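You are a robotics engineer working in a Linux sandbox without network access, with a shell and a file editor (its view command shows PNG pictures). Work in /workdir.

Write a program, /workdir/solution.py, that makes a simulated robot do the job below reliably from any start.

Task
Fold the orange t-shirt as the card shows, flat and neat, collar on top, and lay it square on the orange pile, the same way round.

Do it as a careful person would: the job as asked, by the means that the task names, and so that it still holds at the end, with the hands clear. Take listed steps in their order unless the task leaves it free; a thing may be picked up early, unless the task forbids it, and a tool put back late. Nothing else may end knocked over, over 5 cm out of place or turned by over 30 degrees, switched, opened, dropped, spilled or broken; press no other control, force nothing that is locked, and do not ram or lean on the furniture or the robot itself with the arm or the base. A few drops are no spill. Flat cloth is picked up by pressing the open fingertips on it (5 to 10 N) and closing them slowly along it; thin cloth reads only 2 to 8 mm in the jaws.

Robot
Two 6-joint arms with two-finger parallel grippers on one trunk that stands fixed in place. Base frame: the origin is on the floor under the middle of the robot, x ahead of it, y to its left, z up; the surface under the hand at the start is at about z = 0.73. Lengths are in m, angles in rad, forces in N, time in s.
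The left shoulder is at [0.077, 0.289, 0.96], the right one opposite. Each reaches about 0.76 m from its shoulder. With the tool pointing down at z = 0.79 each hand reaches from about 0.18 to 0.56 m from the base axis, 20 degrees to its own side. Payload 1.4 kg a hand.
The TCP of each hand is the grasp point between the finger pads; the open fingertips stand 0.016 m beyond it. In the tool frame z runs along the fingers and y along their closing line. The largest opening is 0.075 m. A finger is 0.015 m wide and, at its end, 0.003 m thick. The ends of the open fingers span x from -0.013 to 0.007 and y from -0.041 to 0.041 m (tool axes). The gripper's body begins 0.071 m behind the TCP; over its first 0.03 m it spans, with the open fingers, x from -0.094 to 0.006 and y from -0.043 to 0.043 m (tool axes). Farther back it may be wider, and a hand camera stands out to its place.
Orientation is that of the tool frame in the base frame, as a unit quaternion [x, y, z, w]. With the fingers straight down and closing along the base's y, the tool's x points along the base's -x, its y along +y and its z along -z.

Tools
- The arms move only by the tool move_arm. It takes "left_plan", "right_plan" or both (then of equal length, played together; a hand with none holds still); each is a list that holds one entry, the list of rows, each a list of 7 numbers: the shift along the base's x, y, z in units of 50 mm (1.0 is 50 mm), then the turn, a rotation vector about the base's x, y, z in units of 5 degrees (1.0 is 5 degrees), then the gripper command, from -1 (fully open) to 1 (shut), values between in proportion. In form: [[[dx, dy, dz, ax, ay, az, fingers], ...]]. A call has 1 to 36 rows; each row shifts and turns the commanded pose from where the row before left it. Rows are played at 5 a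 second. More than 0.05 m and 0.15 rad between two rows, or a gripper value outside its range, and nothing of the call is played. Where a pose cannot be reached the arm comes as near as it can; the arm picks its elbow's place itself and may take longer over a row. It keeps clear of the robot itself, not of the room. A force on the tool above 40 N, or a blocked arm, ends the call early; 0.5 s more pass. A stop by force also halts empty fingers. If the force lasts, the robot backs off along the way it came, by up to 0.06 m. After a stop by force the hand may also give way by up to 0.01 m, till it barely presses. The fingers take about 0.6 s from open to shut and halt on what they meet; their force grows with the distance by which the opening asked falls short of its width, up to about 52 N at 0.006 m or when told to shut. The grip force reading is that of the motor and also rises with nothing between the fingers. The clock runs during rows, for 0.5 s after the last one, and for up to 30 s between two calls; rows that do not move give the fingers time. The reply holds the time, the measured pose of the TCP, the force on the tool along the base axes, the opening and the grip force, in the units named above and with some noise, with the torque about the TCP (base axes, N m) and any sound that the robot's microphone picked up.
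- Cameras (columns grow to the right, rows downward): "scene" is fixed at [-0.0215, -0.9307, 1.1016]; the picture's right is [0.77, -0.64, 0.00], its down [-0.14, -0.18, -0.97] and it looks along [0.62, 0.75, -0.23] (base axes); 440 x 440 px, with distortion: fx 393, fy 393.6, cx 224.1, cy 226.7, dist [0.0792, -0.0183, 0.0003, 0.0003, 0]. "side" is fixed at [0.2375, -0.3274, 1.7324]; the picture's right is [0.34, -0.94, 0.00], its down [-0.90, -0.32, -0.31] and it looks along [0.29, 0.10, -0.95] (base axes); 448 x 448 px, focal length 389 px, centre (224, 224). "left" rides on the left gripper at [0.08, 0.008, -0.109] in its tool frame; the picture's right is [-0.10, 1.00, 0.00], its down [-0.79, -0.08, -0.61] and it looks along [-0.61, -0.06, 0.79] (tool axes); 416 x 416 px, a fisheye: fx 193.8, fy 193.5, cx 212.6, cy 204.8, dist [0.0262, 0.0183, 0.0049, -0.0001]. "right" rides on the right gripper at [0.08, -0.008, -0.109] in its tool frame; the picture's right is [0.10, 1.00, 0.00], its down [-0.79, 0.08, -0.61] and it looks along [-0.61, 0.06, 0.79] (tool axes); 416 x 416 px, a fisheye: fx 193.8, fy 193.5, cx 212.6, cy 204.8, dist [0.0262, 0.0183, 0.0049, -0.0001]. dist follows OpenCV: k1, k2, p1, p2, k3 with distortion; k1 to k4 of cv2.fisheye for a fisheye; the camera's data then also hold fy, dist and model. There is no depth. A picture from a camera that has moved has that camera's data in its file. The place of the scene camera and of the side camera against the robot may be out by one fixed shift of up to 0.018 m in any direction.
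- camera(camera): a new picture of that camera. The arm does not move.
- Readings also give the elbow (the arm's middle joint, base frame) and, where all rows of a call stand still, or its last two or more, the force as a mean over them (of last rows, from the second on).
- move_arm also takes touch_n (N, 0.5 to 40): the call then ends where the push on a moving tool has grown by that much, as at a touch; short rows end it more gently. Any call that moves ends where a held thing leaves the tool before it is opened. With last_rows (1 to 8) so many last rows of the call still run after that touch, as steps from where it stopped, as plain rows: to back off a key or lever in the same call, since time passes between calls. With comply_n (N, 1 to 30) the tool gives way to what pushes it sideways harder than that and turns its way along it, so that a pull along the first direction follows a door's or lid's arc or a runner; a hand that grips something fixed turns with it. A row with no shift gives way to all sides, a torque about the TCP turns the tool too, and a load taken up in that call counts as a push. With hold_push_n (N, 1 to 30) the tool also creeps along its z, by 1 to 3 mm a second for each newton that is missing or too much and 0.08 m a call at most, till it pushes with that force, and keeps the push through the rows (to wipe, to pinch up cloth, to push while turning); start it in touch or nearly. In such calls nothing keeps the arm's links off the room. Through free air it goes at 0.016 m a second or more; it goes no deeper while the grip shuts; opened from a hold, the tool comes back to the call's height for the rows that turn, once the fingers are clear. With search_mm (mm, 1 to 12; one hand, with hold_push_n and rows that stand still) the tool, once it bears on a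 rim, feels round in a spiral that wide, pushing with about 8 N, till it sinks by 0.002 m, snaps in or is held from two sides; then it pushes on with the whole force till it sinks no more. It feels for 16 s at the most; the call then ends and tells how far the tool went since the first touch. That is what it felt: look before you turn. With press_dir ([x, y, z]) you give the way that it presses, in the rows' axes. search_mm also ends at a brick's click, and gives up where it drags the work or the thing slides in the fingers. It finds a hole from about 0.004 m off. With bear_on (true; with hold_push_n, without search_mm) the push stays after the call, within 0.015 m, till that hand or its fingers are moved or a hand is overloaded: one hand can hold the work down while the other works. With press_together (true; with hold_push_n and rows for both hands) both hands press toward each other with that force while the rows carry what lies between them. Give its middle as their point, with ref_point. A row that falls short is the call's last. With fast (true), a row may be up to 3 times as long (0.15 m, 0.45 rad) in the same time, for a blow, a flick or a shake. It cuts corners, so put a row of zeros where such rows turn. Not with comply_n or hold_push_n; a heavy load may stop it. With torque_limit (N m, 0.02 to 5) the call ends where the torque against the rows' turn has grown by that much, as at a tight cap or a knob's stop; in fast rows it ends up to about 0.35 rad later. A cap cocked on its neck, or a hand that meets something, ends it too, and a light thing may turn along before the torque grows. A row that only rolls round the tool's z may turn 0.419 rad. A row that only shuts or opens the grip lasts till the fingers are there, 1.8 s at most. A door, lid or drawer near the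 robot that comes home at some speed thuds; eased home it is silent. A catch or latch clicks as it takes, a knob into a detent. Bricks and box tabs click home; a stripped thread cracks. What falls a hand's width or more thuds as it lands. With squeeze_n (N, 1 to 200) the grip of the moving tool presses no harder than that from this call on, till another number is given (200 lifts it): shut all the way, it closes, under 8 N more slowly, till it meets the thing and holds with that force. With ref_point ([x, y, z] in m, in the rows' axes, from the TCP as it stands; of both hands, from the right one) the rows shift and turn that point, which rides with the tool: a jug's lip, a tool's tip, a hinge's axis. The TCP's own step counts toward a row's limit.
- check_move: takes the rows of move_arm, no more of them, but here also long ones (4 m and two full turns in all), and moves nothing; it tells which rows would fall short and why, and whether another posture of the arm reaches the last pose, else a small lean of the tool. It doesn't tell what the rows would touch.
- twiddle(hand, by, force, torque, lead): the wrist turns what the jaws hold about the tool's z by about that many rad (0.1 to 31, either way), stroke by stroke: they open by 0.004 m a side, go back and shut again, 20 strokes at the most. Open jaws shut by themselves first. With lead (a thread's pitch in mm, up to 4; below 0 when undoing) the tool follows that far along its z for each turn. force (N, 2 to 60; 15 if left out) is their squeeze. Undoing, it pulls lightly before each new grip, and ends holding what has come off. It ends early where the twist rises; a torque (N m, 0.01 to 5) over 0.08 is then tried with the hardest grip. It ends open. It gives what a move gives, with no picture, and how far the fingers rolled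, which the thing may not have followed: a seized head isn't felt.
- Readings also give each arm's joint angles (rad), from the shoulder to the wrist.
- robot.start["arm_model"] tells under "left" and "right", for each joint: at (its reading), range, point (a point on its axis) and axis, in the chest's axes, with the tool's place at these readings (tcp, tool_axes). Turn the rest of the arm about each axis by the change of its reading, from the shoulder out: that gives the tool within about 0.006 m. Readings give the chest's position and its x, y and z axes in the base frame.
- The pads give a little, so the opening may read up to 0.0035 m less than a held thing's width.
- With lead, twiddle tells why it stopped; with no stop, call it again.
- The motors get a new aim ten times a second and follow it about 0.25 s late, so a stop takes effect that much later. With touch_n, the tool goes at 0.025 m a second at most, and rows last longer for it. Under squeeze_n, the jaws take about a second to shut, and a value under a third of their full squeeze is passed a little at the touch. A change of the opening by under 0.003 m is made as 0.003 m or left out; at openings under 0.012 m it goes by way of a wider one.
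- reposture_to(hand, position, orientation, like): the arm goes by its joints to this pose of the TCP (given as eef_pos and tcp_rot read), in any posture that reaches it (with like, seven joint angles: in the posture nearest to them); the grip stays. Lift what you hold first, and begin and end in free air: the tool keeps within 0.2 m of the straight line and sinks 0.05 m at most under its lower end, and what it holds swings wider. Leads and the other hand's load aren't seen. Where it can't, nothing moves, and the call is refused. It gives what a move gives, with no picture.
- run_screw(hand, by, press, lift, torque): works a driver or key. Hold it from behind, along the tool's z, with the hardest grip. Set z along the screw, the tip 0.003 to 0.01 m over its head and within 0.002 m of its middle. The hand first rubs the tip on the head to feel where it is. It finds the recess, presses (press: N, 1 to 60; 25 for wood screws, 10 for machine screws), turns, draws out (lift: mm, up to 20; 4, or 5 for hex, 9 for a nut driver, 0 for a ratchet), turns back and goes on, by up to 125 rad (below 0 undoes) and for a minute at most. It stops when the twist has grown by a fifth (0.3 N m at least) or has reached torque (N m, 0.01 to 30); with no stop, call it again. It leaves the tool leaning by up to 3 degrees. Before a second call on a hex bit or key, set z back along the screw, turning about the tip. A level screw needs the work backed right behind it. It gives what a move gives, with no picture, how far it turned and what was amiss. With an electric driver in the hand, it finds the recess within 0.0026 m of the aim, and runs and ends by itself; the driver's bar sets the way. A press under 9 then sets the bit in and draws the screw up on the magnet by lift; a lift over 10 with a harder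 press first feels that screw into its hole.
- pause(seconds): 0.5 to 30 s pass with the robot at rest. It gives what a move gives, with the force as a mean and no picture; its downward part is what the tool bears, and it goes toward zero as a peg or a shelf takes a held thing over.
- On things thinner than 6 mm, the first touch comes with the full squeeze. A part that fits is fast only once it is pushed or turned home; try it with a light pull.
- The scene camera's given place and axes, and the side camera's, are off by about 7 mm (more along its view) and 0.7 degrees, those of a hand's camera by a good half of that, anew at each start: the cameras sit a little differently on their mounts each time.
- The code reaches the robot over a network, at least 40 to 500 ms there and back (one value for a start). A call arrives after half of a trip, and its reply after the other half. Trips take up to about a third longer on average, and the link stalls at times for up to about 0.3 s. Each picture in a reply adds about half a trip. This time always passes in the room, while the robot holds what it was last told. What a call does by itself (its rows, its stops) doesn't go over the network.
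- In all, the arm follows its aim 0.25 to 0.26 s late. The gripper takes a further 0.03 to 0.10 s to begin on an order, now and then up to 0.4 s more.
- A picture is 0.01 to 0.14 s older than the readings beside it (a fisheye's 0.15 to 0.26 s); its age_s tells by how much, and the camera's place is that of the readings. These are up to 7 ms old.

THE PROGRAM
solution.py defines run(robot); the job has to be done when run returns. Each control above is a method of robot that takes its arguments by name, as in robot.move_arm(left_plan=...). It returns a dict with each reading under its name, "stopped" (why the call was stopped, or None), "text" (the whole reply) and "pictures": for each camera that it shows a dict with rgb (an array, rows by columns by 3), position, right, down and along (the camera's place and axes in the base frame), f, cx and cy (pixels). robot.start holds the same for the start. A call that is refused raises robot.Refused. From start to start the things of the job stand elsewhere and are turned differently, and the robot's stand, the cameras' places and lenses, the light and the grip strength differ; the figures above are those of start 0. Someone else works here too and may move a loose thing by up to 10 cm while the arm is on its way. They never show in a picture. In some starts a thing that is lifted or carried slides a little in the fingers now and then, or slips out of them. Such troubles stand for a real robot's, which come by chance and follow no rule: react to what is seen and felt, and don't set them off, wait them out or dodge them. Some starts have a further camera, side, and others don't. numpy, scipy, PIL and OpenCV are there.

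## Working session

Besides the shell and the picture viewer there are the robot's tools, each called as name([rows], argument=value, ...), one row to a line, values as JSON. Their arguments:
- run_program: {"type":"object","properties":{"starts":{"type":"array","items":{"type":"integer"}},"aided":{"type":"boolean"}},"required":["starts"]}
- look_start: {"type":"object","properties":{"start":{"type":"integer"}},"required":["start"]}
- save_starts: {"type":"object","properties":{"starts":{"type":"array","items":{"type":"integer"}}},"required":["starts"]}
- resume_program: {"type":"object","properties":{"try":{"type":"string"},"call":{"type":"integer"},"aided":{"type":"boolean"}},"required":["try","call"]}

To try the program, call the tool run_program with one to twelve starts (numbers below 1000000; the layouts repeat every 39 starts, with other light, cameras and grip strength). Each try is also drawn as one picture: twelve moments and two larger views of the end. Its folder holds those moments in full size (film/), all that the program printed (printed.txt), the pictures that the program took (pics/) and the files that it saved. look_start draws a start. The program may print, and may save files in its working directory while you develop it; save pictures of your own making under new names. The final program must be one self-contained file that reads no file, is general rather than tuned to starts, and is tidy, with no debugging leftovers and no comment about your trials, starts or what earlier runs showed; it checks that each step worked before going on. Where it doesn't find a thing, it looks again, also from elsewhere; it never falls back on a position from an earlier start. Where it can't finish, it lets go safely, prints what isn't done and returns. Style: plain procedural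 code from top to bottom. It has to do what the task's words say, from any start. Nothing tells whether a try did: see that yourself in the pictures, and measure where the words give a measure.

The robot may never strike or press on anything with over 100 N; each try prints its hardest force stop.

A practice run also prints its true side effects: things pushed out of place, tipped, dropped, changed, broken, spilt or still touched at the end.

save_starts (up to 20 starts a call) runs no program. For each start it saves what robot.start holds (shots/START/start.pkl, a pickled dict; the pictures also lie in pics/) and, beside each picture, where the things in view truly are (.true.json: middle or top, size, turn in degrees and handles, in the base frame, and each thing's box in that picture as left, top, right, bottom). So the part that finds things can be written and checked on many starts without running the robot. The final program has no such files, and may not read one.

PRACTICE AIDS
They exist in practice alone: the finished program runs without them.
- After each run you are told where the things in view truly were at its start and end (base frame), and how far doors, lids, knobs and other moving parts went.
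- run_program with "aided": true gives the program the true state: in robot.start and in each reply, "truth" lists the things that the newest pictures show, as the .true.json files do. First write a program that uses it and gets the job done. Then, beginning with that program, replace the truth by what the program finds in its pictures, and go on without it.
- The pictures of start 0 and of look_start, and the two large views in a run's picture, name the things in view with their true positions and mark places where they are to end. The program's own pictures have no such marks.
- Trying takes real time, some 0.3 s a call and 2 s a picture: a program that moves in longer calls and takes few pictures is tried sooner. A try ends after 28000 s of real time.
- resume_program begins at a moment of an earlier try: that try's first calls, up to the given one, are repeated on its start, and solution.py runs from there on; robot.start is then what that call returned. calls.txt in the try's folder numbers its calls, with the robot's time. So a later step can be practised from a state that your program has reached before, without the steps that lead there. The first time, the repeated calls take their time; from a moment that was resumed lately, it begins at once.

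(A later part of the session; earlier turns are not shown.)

run_program(starts=[9,12,14,8,15,19,0,10,3,11,1,16])

```text
start 9: the program ran to its end; ended at 184 s after 93 calls; force stops 1, the hardest at 40 N; side effects: none; picture: runs/010_start9/film.png
truly, at the start (base frame, m): orange t-shirt middle [0.434, 0.0, 0.732], its own corners (two of the hem, then the upper outer ends) [[0.174, 0.182, 0.732], [0.174, -0.182, 0.733], [0.561, -0.275, 0.733], [0.561, 0.274, 0.733]], the middle of its top edge [0.658, 0.0, 0.732], 100% lying open; folded orange t-shirt middle [0.391, -0.419, 0.761], turned -77.0 degrees; folded orange t-shirt middle [0.391, -0.409, 0.74], turned -80.0 degrees; small brown beer bottle middle [0.38, 0.553, 0.8], turned -10.0 degrees; small green beer bottle middle [0.467, 0.553, 0.8], turned 60.0 degrees
truly, at the end (base frame, m): orange t-shirt middle [0.375, -0.423, 0.789], its own corners (two of the hem, then the upper outer ends) [[0.445, -0.384, 0.78], [0.476, -0.428, 0.781], [0.396, -0.346, 0.796], [0.418, -0.448, 0.787]], the middle of its top edge [0.491, -0.391, 0.776], 25% lying open; folded orange t-shirt middle [0.391, -0.419, 0.761], turned -77.0 degrees; folded orange t-shirt middle [0.391, -0.409, 0.74], turned -80.0 degrees; small brown beer bottle middle [0.38, 0.553, 0.8], turned -10.0 degrees; small green beer bottle middle [0.467, 0.553, 0.8], turned 60.0 degrees; small brown beer bottle middle [0.38, 0.639, 0.8], turned -50.0 degrees; folding card middle [0.728, -0.427, 0.863], turned -90.0 degrees; small green beer bottle middle [0.467, 0.639, 0.8], turned 20.0 degrees; caddy floor middle [0.26, 0.635, 0.759], turned -90.0 degrees; small brown beer bottle middle [0.38, 0.725, 0.8],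 turned -90.0 degrees; small green beer bottle middle [0.467, 0.725, 0.8], turned -20.0 degrees

start 12: the program ran to its end; ended at 189 s after 92 calls; force stops 0; side effects: none; picture: runs/010_start12/film.png
truly, at the start (base frame, m): orange t-shirt middle [0.434, 0.0, 0.732], its own corners (two of the hem, then the upper outer ends) [[0.174, 0.182, 0.732], [0.174, -0.182, 0.733], [0.561, -0.275, 0.733], [0.561, 0.274, 0.733]], the middle of its top edge [0.658, 0.0, 0.732], 100% lying open; folded orange t-shirt middle [0.317, -0.372, 0.761], turned -89.0 degrees; folded orange t-shirt middle [0.314, -0.369, 0.74], turned -91.0 degrees; small brown beer bottle middle [0.38, 0.553, 0.8], turned -10.0 degrees; small green beer bottle middle [0.467, 0.553, 0.8], turned 60.0 degrees
truly, at the end (base frame, m): orange t-shirt middle [0.33, -0.357, 0.786], its own corners (two of the hem, then the upper outer ends) [[0.483, -0.36, 0.762], [0.465, -0.361, 0.765], [0.329, -0.349, 0.778], [0.329, -0.425, 0.78]], the middle of its top edge [0.405, -0.372, 0.773], 24% lying open; folded orange t-shirt middle [0.317, -0.372, 0.761], turned -89.0 degrees; folded orange t-shirt middle [0.314, -0.369, 0.74], turned -91.0 degrees; small brown beer bottle middle [0.38, 0.553, 0.8], turned -10.0 degrees; small green beer bottle middle [0.467, 0.553, 0.8], turned 60.0 degrees; small brown beer bottle middle [0.38, 0.639, 0.8], turned -50.0 degrees; small green beer bottle middle [0.467, 0.639, 0.8], turned 20.0 degrees; caddy floor middle [0.26, 0.635, 0.759], turned -90.0 degrees; small brown beer bottle middle [0.38, 0.725, 0.8], turned -90.0 degrees; small green beer bottle middle [0.467, 0.725, 0.8], turned -20.0 degrees; folding card middle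 [0.721, -0.423, 0.863], turned -93.0 degrees

start 14: the program ran to its end; ended at 159 s after 91 calls; force stops 0; side effects: none; picture: runs/010_start14/film.png
truly, at the start (base frame, m): orange t-shirt middle [0.434, 0.0, 0.732], its own corners (two of the hem, then the upper outer ends) [[0.174, 0.182, 0.732], [0.174, -0.182, 0.733], [0.561, -0.275, 0.733], [0.561, 0.274, 0.733]], the middle of its top edge [0.658, 0.0, 0.732], 100% lying open; folded orange t-shirt middle [0.33, -0.386, 0.761], turned -75.0 degrees; folded orange t-shirt middle [0.329, -0.377, 0.74], turned -77.0 degrees
truly, at the end (base frame, m): orange t-shirt middle [0.302, -0.405, 0.797], its own corners (two of the hem, then the upper outer ends) [[0.385, -0.432, 0.798], [0.313, -0.353, 0.775], [0.383, -0.461, 0.797], [0.289, -0.417, 0.825]], the middle of its top edge [0.373, -0.442, 0.802], 17% lying open; folded orange t-shirt middle [0.33, -0.386, 0.761], turned -75.0 degrees; folded orange t-shirt middle [0.329, -0.377, 0.74], turned -77.0 degrees; small brown beer bottle middle [0.38, 0.553, 0.8], turned -10.0 degrees; small green beer bottle middle [0.467, 0.553, 0.8], turned 60.0 degrees; small brown beer bottle middle [0.38, 0.639, 0.8], turned -50.0 degrees; small green beer bottle middle [0.467, 0.639, 0.8], turned 20.0 degrees; caddy floor middle [0.26, 0.635, 0.759], turned -90.0 degrees; folding card middle [0.714, -0.42, 0.863], turned -89.0 degrees; small brown beer bottle middle [0.38, 0.725, 0.8], turned -90.0 degrees; small green beer bottle middle [0.467, 0.725, 0.8], turned -20.0 degrees

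start 8: the program ran to its end; ended at 191 s after 92 calls; force stops 0; side effects: none; picture: runs/010_start8/film.png
truly, at the start (base frame, m): orange t-shirt middle [0.484, 0.05, 0.732], its own corners (two of the hem, then the upper outer ends) [[0.224, 0.232, 0.732], [0.224, -0.132, 0.733], [0.611, -0.224, 0.733], [0.611, 0.324, 0.733]], the middle of its top edge [0.708, 0.05, 0.732], 100% lying open; folded orange t-shirt middle [0.394, -0.347, 0.761], turned -75.0 degrees; folded orange t-shirt middle [0.393, -0.338, 0.74], turned -78.0 degrees
truly, at the end (base frame, m): orange t-shirt middle [0.384, -0.344, 0.792], its own corners (two of the hem, then the upper outer ends) [[0.432, -0.289, 0.782], [0.476, -0.33, 0.786], [0.409, -0.273, 0.804], [0.444, -0.366, 0.806]], the middle of its top edge [0.49, -0.299, 0.793], 22% lying open; folded orange t-shirt middle [0.394, -0.347, 0.761], turned -75.0 degrees; folded orange t-shirt middle [0.393, -0.338, 0.74], turned -78.0 degrees; small brown beer bottle middle [0.43, 0.603, 0.8], turned -10.0 degrees; small green beer bottle middle [0.517, 0.603, 0.8], turned 60.0 degrees; small brown beer bottle middle [0.43, 0.689, 0.8], turned -50.0 degrees; caddy floor middle [0.31, 0.685, 0.759], turned -90.0 degrees; folding card middle [0.784, -0.38, 0.863], turned -90.0 degrees; small green beer bottle middle [0.517, 0.689, 0.8], turned 20.0 degrees

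start 15: the program ran to its end; ended at 151 s after 92 calls; force stops 0; side effects: none; picture: runs/010_start15/film.png
truly, at the start (base frame, m): orange t-shirt middle [0.434, 0.0, 0.732], its own corners (two of the hem, then the upper outer ends) [[0.174, 0.182, 0.732], [0.174, -0.182, 0.733], [0.561, -0.275, 0.733], [0.561, 0.274, 0.733]], the middle of its top edge [0.658, 0.0, 0.732], 100% lying open; folded orange t-shirt middle [0.317, -0.371, 0.761], turned -85.0 degrees; folded orange t-shirt middle [0.317, -0.365, 0.74], turned -88.0 degrees; small brown beer bottle middle [0.38, 0.553, 0.8], turned -10.0 degrees; small green beer bottle middle [0.467, 0.553, 0.8], turned 60.0 degrees
truly, at the end (base frame, m): orange t-shirt middle [0.279, -0.383, 0.799], its own corners (two of the hem, then the upper outer ends) [[0.38, -0.368, 0.793], [0.375, -0.345, 0.773], [0.321, -0.343, 0.79], [0.268, -0.408, 0.795]], the middle of its top edge [0.359, -0.417, 0.786], 19% lying open; folded orange t-shirt middle [0.317, -0.371, 0.761], turned -85.0 degrees; folded orange t-shirt middle [0.317, -0.365, 0.74], turned -88.0 degrees; small brown beer bottle middle [0.38, 0.553, 0.8], turned -10.0 degrees; small green beer bottle middle [0.467, 0.553, 0.8], turned 60.0 degrees; small brown beer bottle middle [0.38, 0.639, 0.8], turned -50.0 degrees; small green beer bottle middle [0.467, 0.639, 0.8], turned 20.0 degrees; small brown beer bottle middle [0.38, 0.725, 0.8], turned -90.0 degrees; small green beer bottle middle [0.467, 0.725, 0.8], turned -20.0 degrees

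start 19: the program ran to its end; ended at 189 s after 90 calls; force stops 0; side effects: none; picture: runs/010_start19/film.png
truly, at the start (base frame, m): orange t-shirt middle [0.434, 0.0, 0.732], its own corners (two of the hem, then the upper outer ends) [[0.174, 0.182, 0.732], [0.174, -0.182, 0.733], [0.561, -0.275, 0.733], [0.561, 0.274, 0.733]], the middle of its top edge [0.658, 0.0, 0.732], 100% lying open; folded orange t-shirt middle [0.347, -0.402, 0.761], turned -91.0 degrees; folded orange t-shirt middle [0.345, -0.399, 0.74], turned -93.0 degrees
truly, at the end (base frame, m): orange t-shirt middle [0.373, -0.39, 0.785], its own corners (two of the hem, then the upper outer ends) [[0.368, -0.358, 0.814], [0.335, -0.515, 0.761], [0.408, -0.313, 0.789], [0.372, -0.297, 0.785]], the middle of its top edge [0.471, -0.275, 0.732], 25% lying open; folded orange t-shirt middle [0.347, -0.402, 0.761], turned -91.0 degrees; folded orange t-shirt middle [0.345, -0.399, 0.74], turned -93.0 degrees; small brown beer bottle middle [0.38, 0.553, 0.8], turned -10.0 degrees; small green beer bottle middle [0.467, 0.553, 0.8], turned 60.0 degrees; small brown beer bottle middle [0.38, 0.639, 0.8], turned -50.0 degrees; small green beer bottle middle [0.467, 0.639, 0.8], turned 20.0 degrees; caddy floor middle [0.26, 0.635, 0.759], turned -90.0 degrees; folding card middle [0.718, -0.424, 0.863], turned -88.0 degrees; small brown beer bottle middle [0.38, 0.725, 0.8], turned -90.0 degrees; small green beer bottle middle [0.467, 0.725, 0.8], turned -20.0 degrees

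start 0: the program ran to its end; ended at 184 s after 91 calls; force stops 0; side effects: none; picture: runs/010_start0/film.png
truly, at the start (base frame, m): orange t-shirt middle [0.484, -0.05, 0.732], its own corners (two of the hem, then the upper outer ends) [[0.224, 0.132, 0.732], [0.224, -0.232, 0.733], [0.611, -0.325, 0.733], [0.611, 0.224, 0.733]], the middle of its top edge [0.708, -0.05, 0.732], 100% lying open; folded orange t-shirt middle [0.345, -0.417, 0.761], turned -88.0 degrees; folded orange t-shirt middle [0.342, -0.413, 0.74], turned -91.0 degrees
truly, at the end (base frame, m): orange t-shirt middle [0.328, -0.385, 0.788], its own corners (two of the hem, then the upper outer ends) [[0.393, -0.319, 0.782], [0.473, -0.394, 0.779], [0.35, -0.327, 0.806], [0.354, -0.413, 0.79]], the middle of its top edge [0.423, -0.365, 0.774], 23% lying open; folded orange t-shirt middle [0.345, -0.417, 0.761], turned -88.0 degrees; folded orange t-shirt middle [0.342, -0.413, 0.74], turned -91.0 degrees; small brown beer bottle middle [0.43, 0.503, 0.8], turned -10.0 degrees; small green beer bottle middle [0.517, 0.503, 0.8], turned 60.0 degrees; small brown beer bottle middle [0.43, 0.589, 0.8], turned -50.0 degrees; caddy floor middle [0.31, 0.585, 0.759], turned -90.0 degrees; small green beer bottle middle [0.517, 0.589, 0.8], turned 20.0 degrees; small brown beer bottle middle [0.43, 0.675, 0.8], turned -90.0 degrees; small green beer bottle middle [0.517, 0.675, 0.8], turned -20.0 degrees

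start 10: the program ran to its end; ended at 161 s after 91 calls; force stops 3, the hardest at 40 N; side effects: none; picture: runs/010_start10/film.png
truly, at the start (base frame, m): orange t-shirt middle [0.484, -0.1, 0.732], its own corners (two of the hem, then the upper outer ends) [[0.224, 0.082, 0.732], [0.224, -0.282, 0.733], [0.611, -0.375, 0.733], [0.611, 0.174, 0.733]], the middle of its top edge [0.708, -0.1, 0.732], 100% lying open; folded orange t-shirt middle [0.381, -0.475, 0.761], turned -82.0 degrees; folded orange t-shirt middle [0.381, -0.466, 0.74], turned -85.0 degrees; small brown beer bottle middle [0.43, 0.453, 0.8], turned -10.0 degrees
truly, at the end (base frame, m): orange t-shirt middle [0.407, -0.37, 0.771], its own corners (two of the hem, then the upper outer ends) [[0.467, -0.314, 0.735], [0.31, -0.379, 0.732], [0.365, -0.4, 0.818], [0.502, -0.337, 0.731]], the middle of its top edge [0.463, -0.321, 0.78], 23% lying open; folded orange t-shirt middle [0.381, -0.475, 0.761], turned -82.0 degrees; folded orange t-shirt middle [0.381, -0.466, 0.74], turned -85.0 degrees; small brown beer bottle middle [0.43, 0.453, 0.8], turned -10.0 degrees; small green beer bottle middle [0.517, 0.453, 0.8], turned 60.0 degrees; small brown beer bottle middle [0.43, 0.539, 0.8], turned -50.0 degrees; caddy floor middle [0.31, 0.535, 0.759], turned -90.0 degrees; small green beer bottle middle [0.517, 0.539, 0.8], turned 20.0 degrees; small brown beer bottle middle [0.43, 0.625, 0.8], turned -90.0 degrees; small green beer bottle middle [0.517, 0.625, 0.8], turned -20.0 degrees; handle peg middle [0.265, 0.672, 0.755], turned -90.0 degrees; folding card middle [0.76, -0.518, 0.863], turned -91.0 degrees

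start 3: the program ran to its end; ended at 178 s after 92 calls; force stops 0; side effects: none; picture: runs/010_start3/film.png
truly, at the start (base frame, m): orange t-shirt middle [0.484, 0.1, 0.732], its own corners (two of the hem, then the upper outer ends) [[0.224, 0.282, 0.732], [0.224, -0.082, 0.733], [0.611, -0.175, 0.733], [0.611, 0.374, 0.733]], the middle of its top edge [0.708, 0.1, 0.732], 100% lying open; folded orange t-shirt middle [0.372, -0.257, 0.761], turned -95.0 degrees; folded orange t-shirt middle [0.369, -0.258, 0.74], turned -98.0 degrees; small brown beer bottle middle [0.43, 0.653, 0.8], turned -10.0 degrees
truly, at the end (base frame, m): orange t-shirt middle [0.398, -0.244, 0.784], its own corners (two of the hem, then the upper outer ends) [[0.451, -0.172, 0.773], [0.273, -0.157, 0.772], [0.455, -0.199, 0.796], [0.495, -0.167, 0.731]], the middle of its top edge [0.502, -0.227, 0.736], 29% lying open; folded orange t-shirt middle [0.372, -0.257, 0.761], turned -95.0 degrees; folded orange t-shirt middle [0.369, -0.258, 0.74], turned -98.0 degrees; small brown beer bottle middle [0.43, 0.653, 0.8], turned -10.0 degrees; small green beer bottle middle [0.517, 0.653, 0.8], turned 60.0 degrees; folding card middle [0.757, -0.318, 0.863], turned -89.0 degrees

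start 11: the program ran to its end; ended at 172 s after 91 calls; force stops 0; side effects: none; picture: runs/010_start11/film.png
truly, at the start (base frame, m): orange t-shirt middle [0.484, 0.1, 0.732], its own corners (two of the hem, then the upper outer ends) [[0.224, 0.282, 0.732], [0.224, -0.082, 0.733], [0.611, -0.175, 0.733], [0.611, 0.374, 0.733]], the middle of its top edge [0.708, 0.1, 0.732], 100% lying open; folded orange t-shirt middle [0.449, -0.318, 0.761], turned -78.0 degrees; folded orange t-shirt middle [0.448, -0.309, 0.74], turned -81.0 degrees
truly, at the end (base frame, m): orange t-shirt middle [0.429, -0.307, 0.798], its own corners (two of the hem, then the upper outer ends) [[0.482, -0.257, 0.775], [0.499, -0.296, 0.773], [0.45, -0.288, 0.816], [0.445, -0.312, 0.8]], the middle of its top edge [0.489, -0.276, 0.776], 18% lying open; folded orange t-shirt middle [0.449, -0.318, 0.761], turned -78.0 degrees; folded orange t-shirt middle [0.448, -0.309, 0.74], turned -81.0 degrees; folding card middle [0.765, -0.323, 0.863], turned -89.0 degrees; small brown beer bottle middle [0.43, 0.653, 0.8], turned -10.0 degrees; small green beer bottle middle [0.517, 0.653, 0.8], turned 60.0 degrees; small brown beer bottle middle [0.43, 0.739, 0.8], turned -50.0 degrees

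start 1: the program ran to its end; ended at 156 s after 90 calls; force stops 1, the hardest at 40 N; side effects: none; picture: runs/010_start1/film.png
truly, at the start (base frame, m): orange t-shirt middle [0.434, -0.05, 0.732], its own corners (two of the hem, then the upper outer ends) [[0.174, 0.132, 0.732], [0.174, -0.232, 0.733], [0.561, -0.325, 0.733], [0.561, 0.224, 0.733]], the middle of its top edge [0.658, -0.05, 0.732], 100% lying open; folded orange t-shirt middle [0.351, -0.454, 0.761], turned -69.0 degrees; folded orange t-shirt middle [0.349, -0.448, 0.74], turned -71.0 degrees; small brown beer bottle middle [0.38, 0.503, 0.8], turned -10.0 degrees
truly, at the end (base frame, m): orange t-shirt middle [0.355, -0.474, 0.798], its own corners (two of the hem, then the upper outer ends) [[0.39, -0.475, 0.811], [0.418, -0.403, 0.792], [0.472, -0.381, 0.753], [0.341, -0.523, 0.781]], the middle of its top edge [0.419, -0.522, 0.81], 19% lying open; folded orange t-shirt middle [0.351, -0.454, 0.761], turned -69.0 degrees; folded orange t-shirt middle [0.349, -0.448, 0.74], turned -71.0 degrees; small green beer bottle middle [0.467, 0.503, 0.8], turned 60.0 degrees; small brown beer bottle middle [0.38, 0.589, 0.8], turned -50.0 degrees; caddy floor middle [0.26, 0.585, 0.759], turned -90.0 degrees; small brown beer bottle middle [0.38, 0.675, 0.8], turned -90.0 degrees; folding card middle [0.703, -0.483, 0.863], turned -91.0 degrees

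start 16: the program ran to its end; ended at 182 s after 92 calls; force stops 1, the hardest at 40 N; side effects: none; picture: runs/010_start16/film.png
truly, at the start (base frame, m): orange t-shirt middle [0.484, -0.05, 0.732], its own corners (two of the hem, then the upper outer ends) [[0.224, 0.132, 0.732], [0.224, -0.232, 0.733], [0.611, -0.325, 0.733], [0.611, 0.224, 0.733]], the middle of its top edge [0.708, -0.05, 0.732], 100% lying open; folded orange t-shirt middle [0.37, -0.428, 0.761], turned -91.0 degrees; folded orange t-shirt middle [0.367, -0.426, 0.74], turned -93.0 degrees
truly, at the end (base frame, m): orange t-shirt middle [0.337, -0.399, 0.783], its own corners (two of the hem, then the upper outer ends) [[0.361, -0.287, 0.77], [0.393, -0.395, 0.777], [0.3, -0.362, 0.798], [0.37, -0.251, 0.731]], the middle of its top edge [0.39, -0.348, 0.798], 23% lying open; folded orange t-shirt middle [0.37, -0.428, 0.761], turned -91.0 degrees; folded orange t-shirt middle [0.367, -0.426, 0.74], turned -93.0 degrees; small brown beer bottle middle [0.43, 0.503, 0.8], turned -10.0 degrees; small green beer bottle middle [0.517, 0.503, 0.8], turned 60.0 degrees; small brown beer bottle middle [0.43, 0.589, 0.8], turned -50.0 degrees; caddy floor middle [0.31, 0.585, 0.759], turned -90.0 degrees; small green beer bottle middle [0.517, 0.589, 0.8], turned 20.0 degrees; small brown beer bottle middle [0.43, 0.675, 0.8], turned -90.0 degrees; small green beer bottle middle [0.517, 0.675, 0.8], turned -20.0 degrees; folding card middle [0.773, -0.466, 0.863], turned -87.0 degrees
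```

```bash
cd /workdir && ls && ls runs | tail -15
```

```text
dev
pics
runs
shots
solution.py
src
start0
009_start8
009_start86
009_start9
010_start0
010_start1
010_start10
010_start11
010_start12
010_start14
010_start15
010_start16
010_start19
010_start3
010_start8
010_start9
```

```bash
cd /workdir && cat src/a_core.py
```

```text
"""Fold the orange t-shirt as the card shows and lay it on the orange pile."""
from types import SimpleNamespace

import cv2
import numpy as np
from scipy.optimize import least_squares
from scipy.spatial.transform import Rotation as Rot

HANDS = ('left', 'right')
SIDE = {'left': 1, 'right': -1}
UP = np.array([0.0, 0.0, 1.0])
TABLE = 0.73
CLOTH = 0.003

# The arm: link lengths, and the wrist's centre and the fingertips in the tool frame.
SHOULDER_OUT, UPPER_ARM, FOREARM, WRIST_LINK, ELBOW_OFFSET = 0.02, 0.264, 0.2524, 0.074, 0.24
WRIST = np.array([-0.044, 0.0, -0.1666])
TIP = np.array([0.003, 0.0, 0.016])
OPEN_TIPS = np.array([[0.006, -0.0393, 0.016], [0.006, 0.0393, 0.016]])
BODY = np.array([[x, y, -0.075] for x in (-0.094, 0.006) for y in (-0.043, 0.043)])
PLATE = 0.165, 0.89
WIDEST = 0.075
STIFFNESS = np.array([80, 80, 80, 20, 10, 10])
FRICTION = np.radians([0.3, 1.05, 0.85, 0.75, 0.5, 0.65])

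# Half of the flat shirt's outline: along it from the middle of the hem, and across it.
HALF = [(0, 0.182), (0.297, 0.182), (0.281, 0.218), (0.383, 0.279), (0.455, 0.155),
        (0.487, 0.072), (0.5, 0.058), (0.488, 0.04)]
OUTLINE = np.array(HALF + [(0.484, 0)] + [(x, -y) for x, y in HALF[::-1]])

# An arm's error: six joint offsets, four joints' sag per N m, a shift, and its camera's mount.
ERROR_MEAN = np.r_[0, -0.037, 0.032, 0, 0, 0, 0.002, -0.0033, 0.0095, 0.009, 0, 0, 0.002, 0, 0, 0, 0.003, -0.004, 0]
ERROR_SPREAD = np.r_[0.015, 0.025, 0.025, 0.06, 0.03, 0.04, 0.002, 0.002, 0.005, 0.008, 0.004, 0.008, 0.005,
                     [0.004] * 3, [0.006] * 3]

S = SimpleNamespace()


class Failed(Exception):
    """A step did not work and cannot be made good."""


# ---------------------------------------------------------------- the arms

def unit(v):
    return np.asarray(v, float) / max(np.linalg.norm(v), 1e-9)


def turn(rotvec):
    return Rot.from_rotvec(rotvec).as_matrix()


def rotvec(matrix):
    return Rot.from_matrix(matrix).as_rotvec()


def tool(yaw=0.0, tilt=0.0, toward=0.0):
    """Fingers down and closing along y, turned by yaw, then tilted to point toward a bearing (degrees)."""
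    a = np.radians(toward)
    lean = turn(np.radians(tilt) * np.array([np.sin(a), -np.cos(a), 0]))
    return lean @ turn(np.radians(yaw) * UP) @ np.diag([-1.0, 1.0, -1.0])


def bearing(hand, point):
    """The direction from the arm's base to a point, in degrees."""
    d = np.asarray(point)[:2] - S.base[hand][:2]
    return np.degrees(np.arctan2(d[1], d[0]))


def chain(hand, p, R):
    """The joints' places and axes at a TCP pose, and the room left to the arm's limits (m)."""
    wrist = p + R @ WRIST
    out = unit((wrist - S.base[hand]) * [1, 1, 0])
    pitch = np.cross(UP, out)
    link = unit(R[:, 2] - (R[:, 2] @ pitch) * pitch)
    shoulder = S.base[hand] + SHOULDER_OUT * out
    fourth = wrist - WRIST_LINK * link
    d = fourth - shoulder
    span = np.linalg.norm(d)
    cosine = (UPPER_ARM ** 2 + span ** 2 - FOREARM ** 2) / (2 * UPPER_ARM * span)
    rise = np.arctan2(d[2], d @ out) + np.arccos(np.clip(cosine, -1, 1))
    elbow = shoulder + UPPER_ARM * (np.cos(rise) * out + np.sin(rise) * UP)
    fore = unit(fourth - elbow)
    bend = np.arctan2(np.cross(fore, link) @ pitch, fore @ link) - ELBOW_OFFSET
    across = np.cross(pitch, link)
    roll = np.arccos(np.clip(R[:, 0] @ across, -1, 1))
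    room = min(UPPER_ARM + FOREARM - span, 0.15 * (1.536 - abs(bend)), 0.15 * (2.059 - roll))
    points = np.array([S.base[hand], shoulder, elbow, fourth, wrist, wrist])
    return points, np.array([UP, pitch, pitch, pitch, across, R[:, 2]]), room


def joint_basis(hand, p, R):
    """How each joint's offset and sag shifts and turns the tool at this pose (6 x 10)."""
    points, axes, _ = chain(hand, p, R)
    twists = np.hstack([np.cross(axes, p - points), axes])
    centres = np.array([(points[1] + points[2]) / 2, (points[2] + points[3]) / 2, points[4],
                        p + R @ [-0.04, 0, -0.08]])
    weights = -9.81 * np.outer([1.3, 1.0, 0.85, 0.7], UP)
    loads = [np.cross(centres[j - 1:] - points[j], weights[j - 1:]).sum(0) @ axes[j] for j in range(1, 5)]
    return np.vstack([twists, twists[1:5] * np.array(loads)[:, None]]).T


def error_basis(hand, p, R):
    """The same, with shifts counted from the middle of the work, and a free shift (6 x 13)."""
    return np.hstack([joint_basis(hand, p, R) - S.middle[hand], np.eye(6, 3)])


def true_pose(hand, p, R):
    """Where the fingertips really are when the TCP reads p, R."""
    e = error_basis(hand, p, R) @ S.error[hand][:13]
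    R = turn(e[3:]) @ R
    return p + e[:3] + R @ TIP, R


def read_pose(hand, tip, R):
    """What the TCP has to read for the fingertips to be at tip, R."""
    p, Q = np.asarray(tip, float) - R @ TIP, R
    for _ in range(2):
        e = error_basis(hand, p, Q) @ S.error[hand][:13]
        p, Q = np.asarray(tip) - R @ TIP - e[:3], turn(-e[3:]) @ R
    return p, Q


def room(hand, tip, R):
    """What a pose leaves to the arm's limits and, for the hand's body and camera, to the table and the robot's plate."""
    camera = tip + R @ (S.mount[hand][0] - TIP)
    return min(chain(hand, *read_pose(hand, tip, R))[2], camera[2] - TABLE - 0.02, (tip + (BODY - TIP) @ R.T)[:, 2].min() - TABLE,
               max(camera[0] - PLATE[0], camera[2] - PLATE[1]) - 0.02)


def reachable(hand, tip, R, axes=None):
    """The orientation nearest to R in which the fingertips reach a place with room to spare."""
    axes = [[np.cos(a), np.sin(a), 0] for a in np.radians(np.arange(0, 360, 30))] if axes is None else axes
    best = room(hand, tip, R), R
    for angle in np.radians(np.arange(3, 76, 3)):
        if best[0] < 0.012:
            options = [turn(angle * np.asarray(axis)) @ R for axis in axes]
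            best = max([best] + [(room(hand, tip, Q), Q) for Q in options], key=lambda option: option[0])
    return best[1]


def reading(hand):
    return np.array(S.now[hand + '_eef_pos']), Rot.from_quat(S.now[hand + '_tcp_rot']).as_matrix()


def where(hand):
    return true_pose(hand, *reading(hand))


def width(hand):
    return S.now[hand + '_grip_width']


def begin(robot):
    S.robot, S.now = robot, robot.start
    S.base, S.middle, S.mount, S.error, S.aim, S.opening, S.goal = ({} for _ in range(7))
    for hand in HANDS:
        model, picture = robot.start['arm_model'][hand], robot.start['pictures'][hand]
        S.base[hand] = np.array([*model['point'][0][:2], model['point'][1][2]]) + robot.start['chest position']
        S.middle[hand] = joint_basis(hand, np.array([0.35, 0.15 * SIDE[hand], 0.85]), tool())
        S.middle[hand][3:] = 0
        p, R = reading(hand)
        S.mount[hand] = R.T @ (picture['position'] - p), R.T @ camera_axes(picture)
        S.error[hand] = ERROR_MEAN * 0
        S.aim[hand] = p, R
        S.opening[hand] = WIDEST
        S.goal[hand] = (*where(hand), WIDEST, 0.0)


def play(steps, **options):
    """Send each hand's list of (TCP place, orientation, opening) as rows; tell whether all were played."""
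    rows = {hand: [] for hand in steps}
    for poses in zip(*steps.values()):
        shifts = [np.r_[(p - S.aim[hand][0]) / 0.05, np.degrees(rotvec(R @ S.aim[hand][1].T)) / 5]
                  for hand, (p, R, _) in zip(steps, poses)]
        parts = 1 + int(max(max(np.linalg.norm(d[:3]) / 0.99, np.linalg.norm(d[3:]) / 1.7) for d in shifts))
        for hand, shift, (p, R, opening) in zip(steps, shifts, poses):
            rows[hand] += [[*map(float, shift / parts), float(np.clip(1 - 2 * opening / WIDEST, -1, 1))]] * parts
            S.aim[hand], S.opening[hand] = (p, R), opening
    for first in range(0, len(next(iter(rows.values()))), 36):
        S.now = S.robot.move_arm(**{hand + '_plan': [r[first:first + 36]] for hand, r in rows.items()}, **options)
        trace(steps)
        if S.now['stopped'] or 'out of reach' in S.now['text']:
            for hand in steps:
                if S.now['stopped'] or hand + ' hand out of reach' in S.now['text']:
                    S.aim[hand] = reading(hand)
            return False
    return True


def jacobian(hand, p, R):
    points, axes, _ = chain(hand, p, R)
    return np.hstack([np.cross(axes, p - points), axes]).T


def joint_change(hand, old, new):
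    """The change of the joint angles between two TCP poses that lie close together."""
    twist = np.r_[new[0] - old[0], rotvec(new[1] @ old[1].T)]
    return np.linalg.lstsq(jacobian(hand, *old), twist, rcond=1e-3)[0]


def give(hand, p, R, push):
    """How far the joints give way when the fingertips push down with a force."""
    points, axes, _ = chain(hand, p, R)
    return -push * np.cross(axes, p + R @ TIP - points)[:, 2] / STIFFNESS


def move(paths, speed=0.22, rest=0, **options):
    """Lead the fingertips through waypoints (place, orientation, opening, push); None keeps the last one's."""
    at, last, lead, bounds, steps = {}, {}, {}, {}, {}
    for hand in paths:
        at[hand], last[hand], steps[hand] = (*where(hand), S.opening[hand], S.goal[hand][3]), reading(hand), []
        lead[hand] = joint_change(hand, last[hand], S.aim[hand]) - give(hand, *last[hand], S.goal[hand][3])
        bounds[hand] = np.clip(lead[hand], -1.6 * FRICTION, -FRICTION), np.clip(lead[hand], FRICTION, 1.6 * FRICTION)
    for waypoints in zip(*paths.values()):
        for hand, given in zip(paths, waypoints):
            tip, R, opening, push = (old if new is None else np.asarray(new, float)
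                                     for old, new in zip(S.goal[hand], (*given, None, None, None)))
            S.goal[hand] = tip, reachable(hand, tip, R), opening, push
        spin = {hand: rotvec(S.goal[hand][1] @ at[hand][1].T) for hand in paths}
        count = int(np.ceil(max(max(np.linalg.norm(S.goal[hand][0] - at[hand][0]) / (0.2 * speed),
                                    np.linalg.norm(spin[hand]) / 0.13, abs(S.goal[hand][3] - at[hand][3]) / 4.1, 1)
                                for hand in paths)))
        for hand in paths:
            (p0, R0, w0, f0), (p1, _, w1, f1) = at[hand], S.goal[hand]
            for t in np.arange(1, count + 1) / count:
                p, R = read_pose(hand, p0 + t * (p1 - p0), turn(t * spin[hand]) @ R0)
                lead[hand] = np.clip(lead[hand] + 2 * joint_change(hand, last[hand], (p, R)), *bounds[hand])
                ahead = jacobian(hand, p, R) @ (lead[hand] + give(hand, p, R, f0 + t * (f1 - f0)))
                steps[hand].append((p + ahead[:3], turn(ahead[3:]) @ R, float(w0 + t * (w1 - w0))))
                last[hand] = p, R
            at[hand] = S.goal[hand]
    for hand in paths:
        steps[hand] += steps[hand][-1:] * rest
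    return play(steps, **options)


def settle(hands, tolerance=0.003, tries=2):
    """Work off what the soft joints leave between the fingertips and their goals."""
    for _ in range(tries):
        off = [hand for hand in hands if np.linalg.norm(where(hand)[0] - S.goal[hand][0]) > tolerance]
        if off:
            move({hand: [S.goal[hand]] for hand in off}, rest=1)


# ---------------------------------------------------------------- the cameras

def camera_axes(picture):
    return np.array([picture['right'], picture['down'], picture['along']]).T


def lens_angle(picture, t):
    k = picture['dist']
    return 1 + t ** 2 * (k[0] + t ** 2 * (k[1] + t ** 2 * (k[2] + t ** 2 * k[3])))


def rays(picture, pixels):
    """Directions in the camera's frame through the pixels of a hand's fisheye."""
    d = (np.asarray(pixels, float) - [picture['cx'], picture['cy']]) / [picture['f'], picture['fy']]
    r = np.maximum(np.linalg.norm(d, axis=-1), 1e-9)
    t = r.copy()
    for _ in range(15):
        t = r / lens_angle(picture, t)
    return np.concatenate([d * (np.sin(t) / r)[..., None], np.cos(t)[..., None]], -1)


def pixels(picture, d):
    """Pixels of directions in the camera's frame."""
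    r = np.maximum(np.hypot(d[..., 0], d[..., 1]), 1e-9)
    t = np.minimum(np.arctan2(r, d[..., 2]), 1.7)
    scale = (t * lens_angle(picture, t) / r)[..., None]
    return d[..., :2] * scale * [picture['f'], picture['fy']] + [picture['cx'], picture['cy']]


def orange(rgb):
    """How orange each pixel is: 0 for the table, 1 for cloth."""
    r, g, b = np.moveaxis(rgb.astype(np.float32), -1, 0)
    return np.clip(np.minimum.reduce([((r - b) / (r + 8) - 0.25) / 0.5, (r - 35) / 30, (r / (g + 1) - 1.0) / 0.3]), 0, 1)


def make_view(hand, picture):
    """A hand's picture with its cloth, what the robot hides of the table, and the cloth's rim."""
    rgb = picture['rgb']
    cloth = orange(rgb)
    rows, columns = np.indices(cloth.shape)
    hidden = ((rgb.max(-1) < 75) & (cloth < 0.3)).astype(np.uint8)
    hidden = cv2.dilate(cv2.morphologyEx(hidden, cv2.MORPH_OPEN, np.ones((2, 2))), np.ones((7, 7))) > 0
    hidden |= np.hypot(columns - picture['cx'], rows - picture['cy']) > 1.11 * picture['f']
    hidden[:3] = hidden[-3:] = hidden[:, :3] = hidden[:, -3:] = True
    fine = (cv2.resize(cloth, None, fx=4, fy=4, interpolation=cv2.INTER_LINEAR) > 0.5).astype(np.uint8)
    contours = cv2.findContours(fine, cv2.RETR_EXTERNAL, cv2.CHAIN_APPROX_NONE)[0]
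    rim = np.vstack([np.zeros((0, 2))] + [(c[::8, 0] + 0.5) / 4 for c in contours if cv2.contourArea(c) > 16 * 60])
    rim = rim[~hidden[rim[:, 1].astype(int), rim[:, 0].astype(int)]]
    R = camera_axes(picture) @ S.mount[hand][1].T
    R = Rot.from_matrix(R).as_matrix()
    p = picture['position'] - R @ S.mount[hand][0]
    return SimpleNamespace(hand=hand, picture=picture, cloth=cloth, hidden=hidden, rim=rays(picture, rim),
                           p=p, R=R, basis=error_basis(hand, p, R))


def take(*hands):
    return [make_view(hand, S.robot.camera(camera=hand)['pictures'][hand]) for hand in hands]


def mount(hand, error):
    return S.mount[hand][0] + error[13:16], turn(error[16:19]) @ S.mount[hand][1]


def eye(view, error=None):
    """The true place and axes of the camera that took a view."""
    error = S.error[view.hand] if error is None else error
    e = view.basis @ error[:13]
    R = turn(e[3:]) @ view.R
    place, axes = mount(view.hand, error)
    return view.p + e[:3] + R @ place, R @ axes


def on_plane(place, directions, z):
    """Where rays meet a level plane, and how many radians of the view a metre there fills."""
    down = np.maximum(-directions[:, 2], 0.05)
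    distance = (place[2] - z) / down
    return place[:2] + directions[:, :2] * distance[:, None], np.minimum(1, 1.5 * down) / distance


def rim_points(view, z=TABLE + CLOTH):
    place, axes = eye(view)
    return on_plane(place, view.rim @ axes.T, z)


def sample(view, image, points):
    """An image of the view looked up at points of the room (rows x columns x 3)."""
    place, axes = eye(view)
    uv = pixels(view.picture, (points - place) @ axes).astype(np.float32) - 0.5
    return cv2.remap(image, uv[..., 0], uv[..., 1], cv2.INTER_LINEAR, borderMode=cv2.BORDER_REPLICATE)


def plan_view(views, xy, z=TABLE + CLOTH):
    """For a grid of points on a level plane: how orange the views show them, and whether any shows them."""
    points = np.concatenate([xy, np.full(xy.shape[:2] + (1,), z)], -1)
    total, weight = np.zeros(xy.shape[:2]), np.zeros(xy.shape[:2])
    for view in views:
        d = points - eye(view)[0]
        w = (1 - sample(view, view.hidden.astype(np.float32), points)) * (d[..., 2] / (d ** 2).sum(-1)) ** 4
        total += w * sample(view, view.cloth, points)
        weight += w
    return total / np.maximum(weight, 1e-9), weight > 1e-3


def grid(x0, x1, y0, y1, step):
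    return np.stack(np.meshgrid(np.arange(x0, x1, step), np.arange(y0, y1, step), indexing='ij'), -1)


# ---------------------------------------------------------------- the flat shirt, and the arms' errors

def spin2(angle):
    return np.array([[np.cos(angle), -np.sin(angle)], [np.sin(angle), np.cos(angle)]])


def placed(frame, local):
    """Points of a frame (x, y, angle) on the table, in the base frame."""
    return np.asarray(local, float) @ spin2(frame[2]).T + frame[:2]


def local_to(frame, points):
    return (np.asarray(points, float) - frame[:2]) @ spin2(frame[2])


def outline_distance(outline, points):
    """Signed distance of points from an outline; below 0 inside."""
    edges = np.roll(outline, -1, 0) - outline
    dx, dy = points[:, :1] - outline[:, 0], points[:, 1:] - outline[:, 1]
    t = np.clip((dx * edges[:, 0] + dy * edges[:, 1]) / (edges ** 2).sum(1), 0, 1)
    distance = np.sqrt(((dx - t * edges[:, 0]) ** 2 + (dy - t * edges[:, 1]) ** 2).min(1))
    crossed = ((dy < 0) != (dy < edges[:, 1])) & ((dx * edges[:, 1] - dy * edges[:, 0]) * edges[:, 1] < 0)
    return np.where(crossed.sum(1) % 2, -distance, distance)


def spot(views, outline, angles, z=TABLE + CLOTH, allowed=None):
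    """The frame in which an outline best covers the orange in the views, and how well it does."""
    step, middle = 0.01, (outline.min(0) + outline.max(0)) / 2
    xy, patch = grid(-0.3, 1.2, -1.1, 1.0, step), grid(-0.4, 0.4001, -0.4, 0.4001, step)
    cloth, seen = plan_view(views, xy, z)
    evidence = np.where(seen, 2 * cloth - 1, 0).astype(np.float32)
    centres = xy[40:-40, 40:-40]
    best = (-np.inf, None)
    for angle in angles:
        d = outline_distance(outline, patch.reshape(-1, 2) @ spin2(angle) + middle).reshape(patch.shape[:2])
        template = np.where(d < 0, 1, np.where(d < 0.04, -1, 0)).astype(np.float32)
        score = cv2.matchTemplate(evidence, template, cv2.TM_CCORR) / np.abs(template).sum()
        if allowed:
            score[~allowed(centres)] = -1
        i, j = np.unravel_index(score.argmax(), score.shape)
        if score[i, j] > best[0]:
            best = score[i, j], np.r_[centres[i, j] - spin2(angle) @ middle, angle]
    return best[1], best[0]


def rim_of(views, z):
    """The cloth's rim on a level plane as the views show it from fairly near."""
    points, fill = map(np.concatenate, zip(*[rim_points(view, z) for view in views]))
    return points[fill > 1.5]


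def refine(points, outline, frame):
    """The frame in which an outline fits the rim points near it best."""
    for gate in (0.03, 0.015):
        near = points[np.abs(outline_distance(outline, local_to(frame, points))) < gate]
        if len(near) > 20:
            frame = least_squares(lambda f: outline_distance(outline, local_to(f, near)), frame,
                                  loss='cauchy', f_scale=gate / 5, x_scale=[1, 1, 4]).x
    return frame


def edge(points, a, b, gate=0.03):
    """The two ends of the straight edge that the rim shows near the line from a to b, or None."""
    a, b = np.asarray(a, float), np.asarray(b, float)
    along = unit(b - a)
    across = np.array([-along[1], along[0]])
    t, d = (points - a) @ along / np.linalg.norm(b - a), (points - a) @ across
    near = (t > 0) & (t < 1) & (np.abs(d) < gate)
    if near.sum() < 8:
        return None
    t, d = t[near], d[near]
    ends = least_squares(lambda e: np.r_[e[0] + t * (e[1] - e[0]) - d, 0.2 * (e[1] - e[0])], [np.median(d)] * 2,
                         loss='cauchy', f_scale=0.003).x
    return np.array([a + ends[0] * across, b + ends[1] * across])


def find_fingertips(view):
    """The pixels of the two open fingertips in a view."""
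    place, axes = S.mount[view.hand]
    found = []
    for u, v in np.round(pixels(view.picture, (OPEN_TIPS - place) @ axes)).astype(int):
        window = cv2.resize(view.picture['rgb'][v - 20:v + 20, u - 20:u + 20], None, fx=4, fy=4,
                            interpolation=cv2.INTER_CUBIC).max(-1).astype(float)
        dark = window < 0.5 * (np.percentile(window, 3) + np.percentile(window, 40))
        labels = cv2.connectedComponents(dark.astype(np.uint8))[1]
        rows, columns = np.nonzero(labels == np.bincount(np.r_[0, labels[-1][labels[-1] > 0]]).argmax())
        found.append(np.array([columns[rows <= rows.min() + 3].mean() + 0.5, rows.min()]) / 4 + [u - 20, v - 20])
    return np.array(found)


def calibrate(views, frame):
    """Fit both arms' errors and the shirt's frame so that all views agree on its outline; return frame and misses."""
    tips = {hand: np.median([find_fingertips(v) for v in views if v.hand == hand], 0) for hand in HANDS}
    lens = {v.hand: v.picture for v in views}
    size = len(ERROR_MEAN)

    def errors(x):
        return dict(zip(HANDS, ERROR_MEAN + x[3:].reshape(2, size) * ERROR_SPREAD))

    def misses(x, rims):
        error, out = errors(x), []
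        for view, rim in zip(views, rims):
            place, axes = eye(view, error[view.hand])
            points, fill = on_plane(place, rim @ axes.T, TABLE + CLOTH)
            out.append(np.array([outline_distance(OUTLINE, local_to(frame + 0.02 * x[:3], points)), np.minimum(0.3 * fill, 1.5)]))
        return out

    def residuals(x, rims, weights, scale):
        miss = np.hstack(misses(x, rims))[0] * weights
        out = [np.sign(miss) * np.sqrt(np.log1p((miss / scale) ** 2)) * scale / max(scale, 0.004), x[3:]]
        for hand, error in errors(x).items():
            place, axes = mount(hand, error)
            out.append((pixels(lens[hand], (OPEN_TIPS - place) @ axes) - tips[hand]).ravel() / 0.5)
        return np.concatenate(out)

    x = np.zeros(3 + 2 * size)
    everything = [view.rim for view in views]
    for gate, scale, stride in ((0.09, 0.025, 6), (0.08, 0.015, 5), (0.04, 0.008, 4), (0.02, 0.004, 3), (0.012, 0.002, 2)):
        rims = [rim[(np.abs(miss) < gate) & (weight > 0.35)][::stride]
                for rim, (miss, weight) in zip(everything, misses(x, everything))]
        x = least_squares(residuals, x, args=(rims, np.hstack(misses(x, rims))[1], scale), max_nfev=10).x
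    S.error = errors(x)
    left = [np.abs(miss * weight)[np.abs(miss) < 0.04] for miss, weight in misses(x, everything)]
    return frame + 0.02 * x[:3], np.array([np.median(m) if len(m) > 20 else np.nan for m in left])
```

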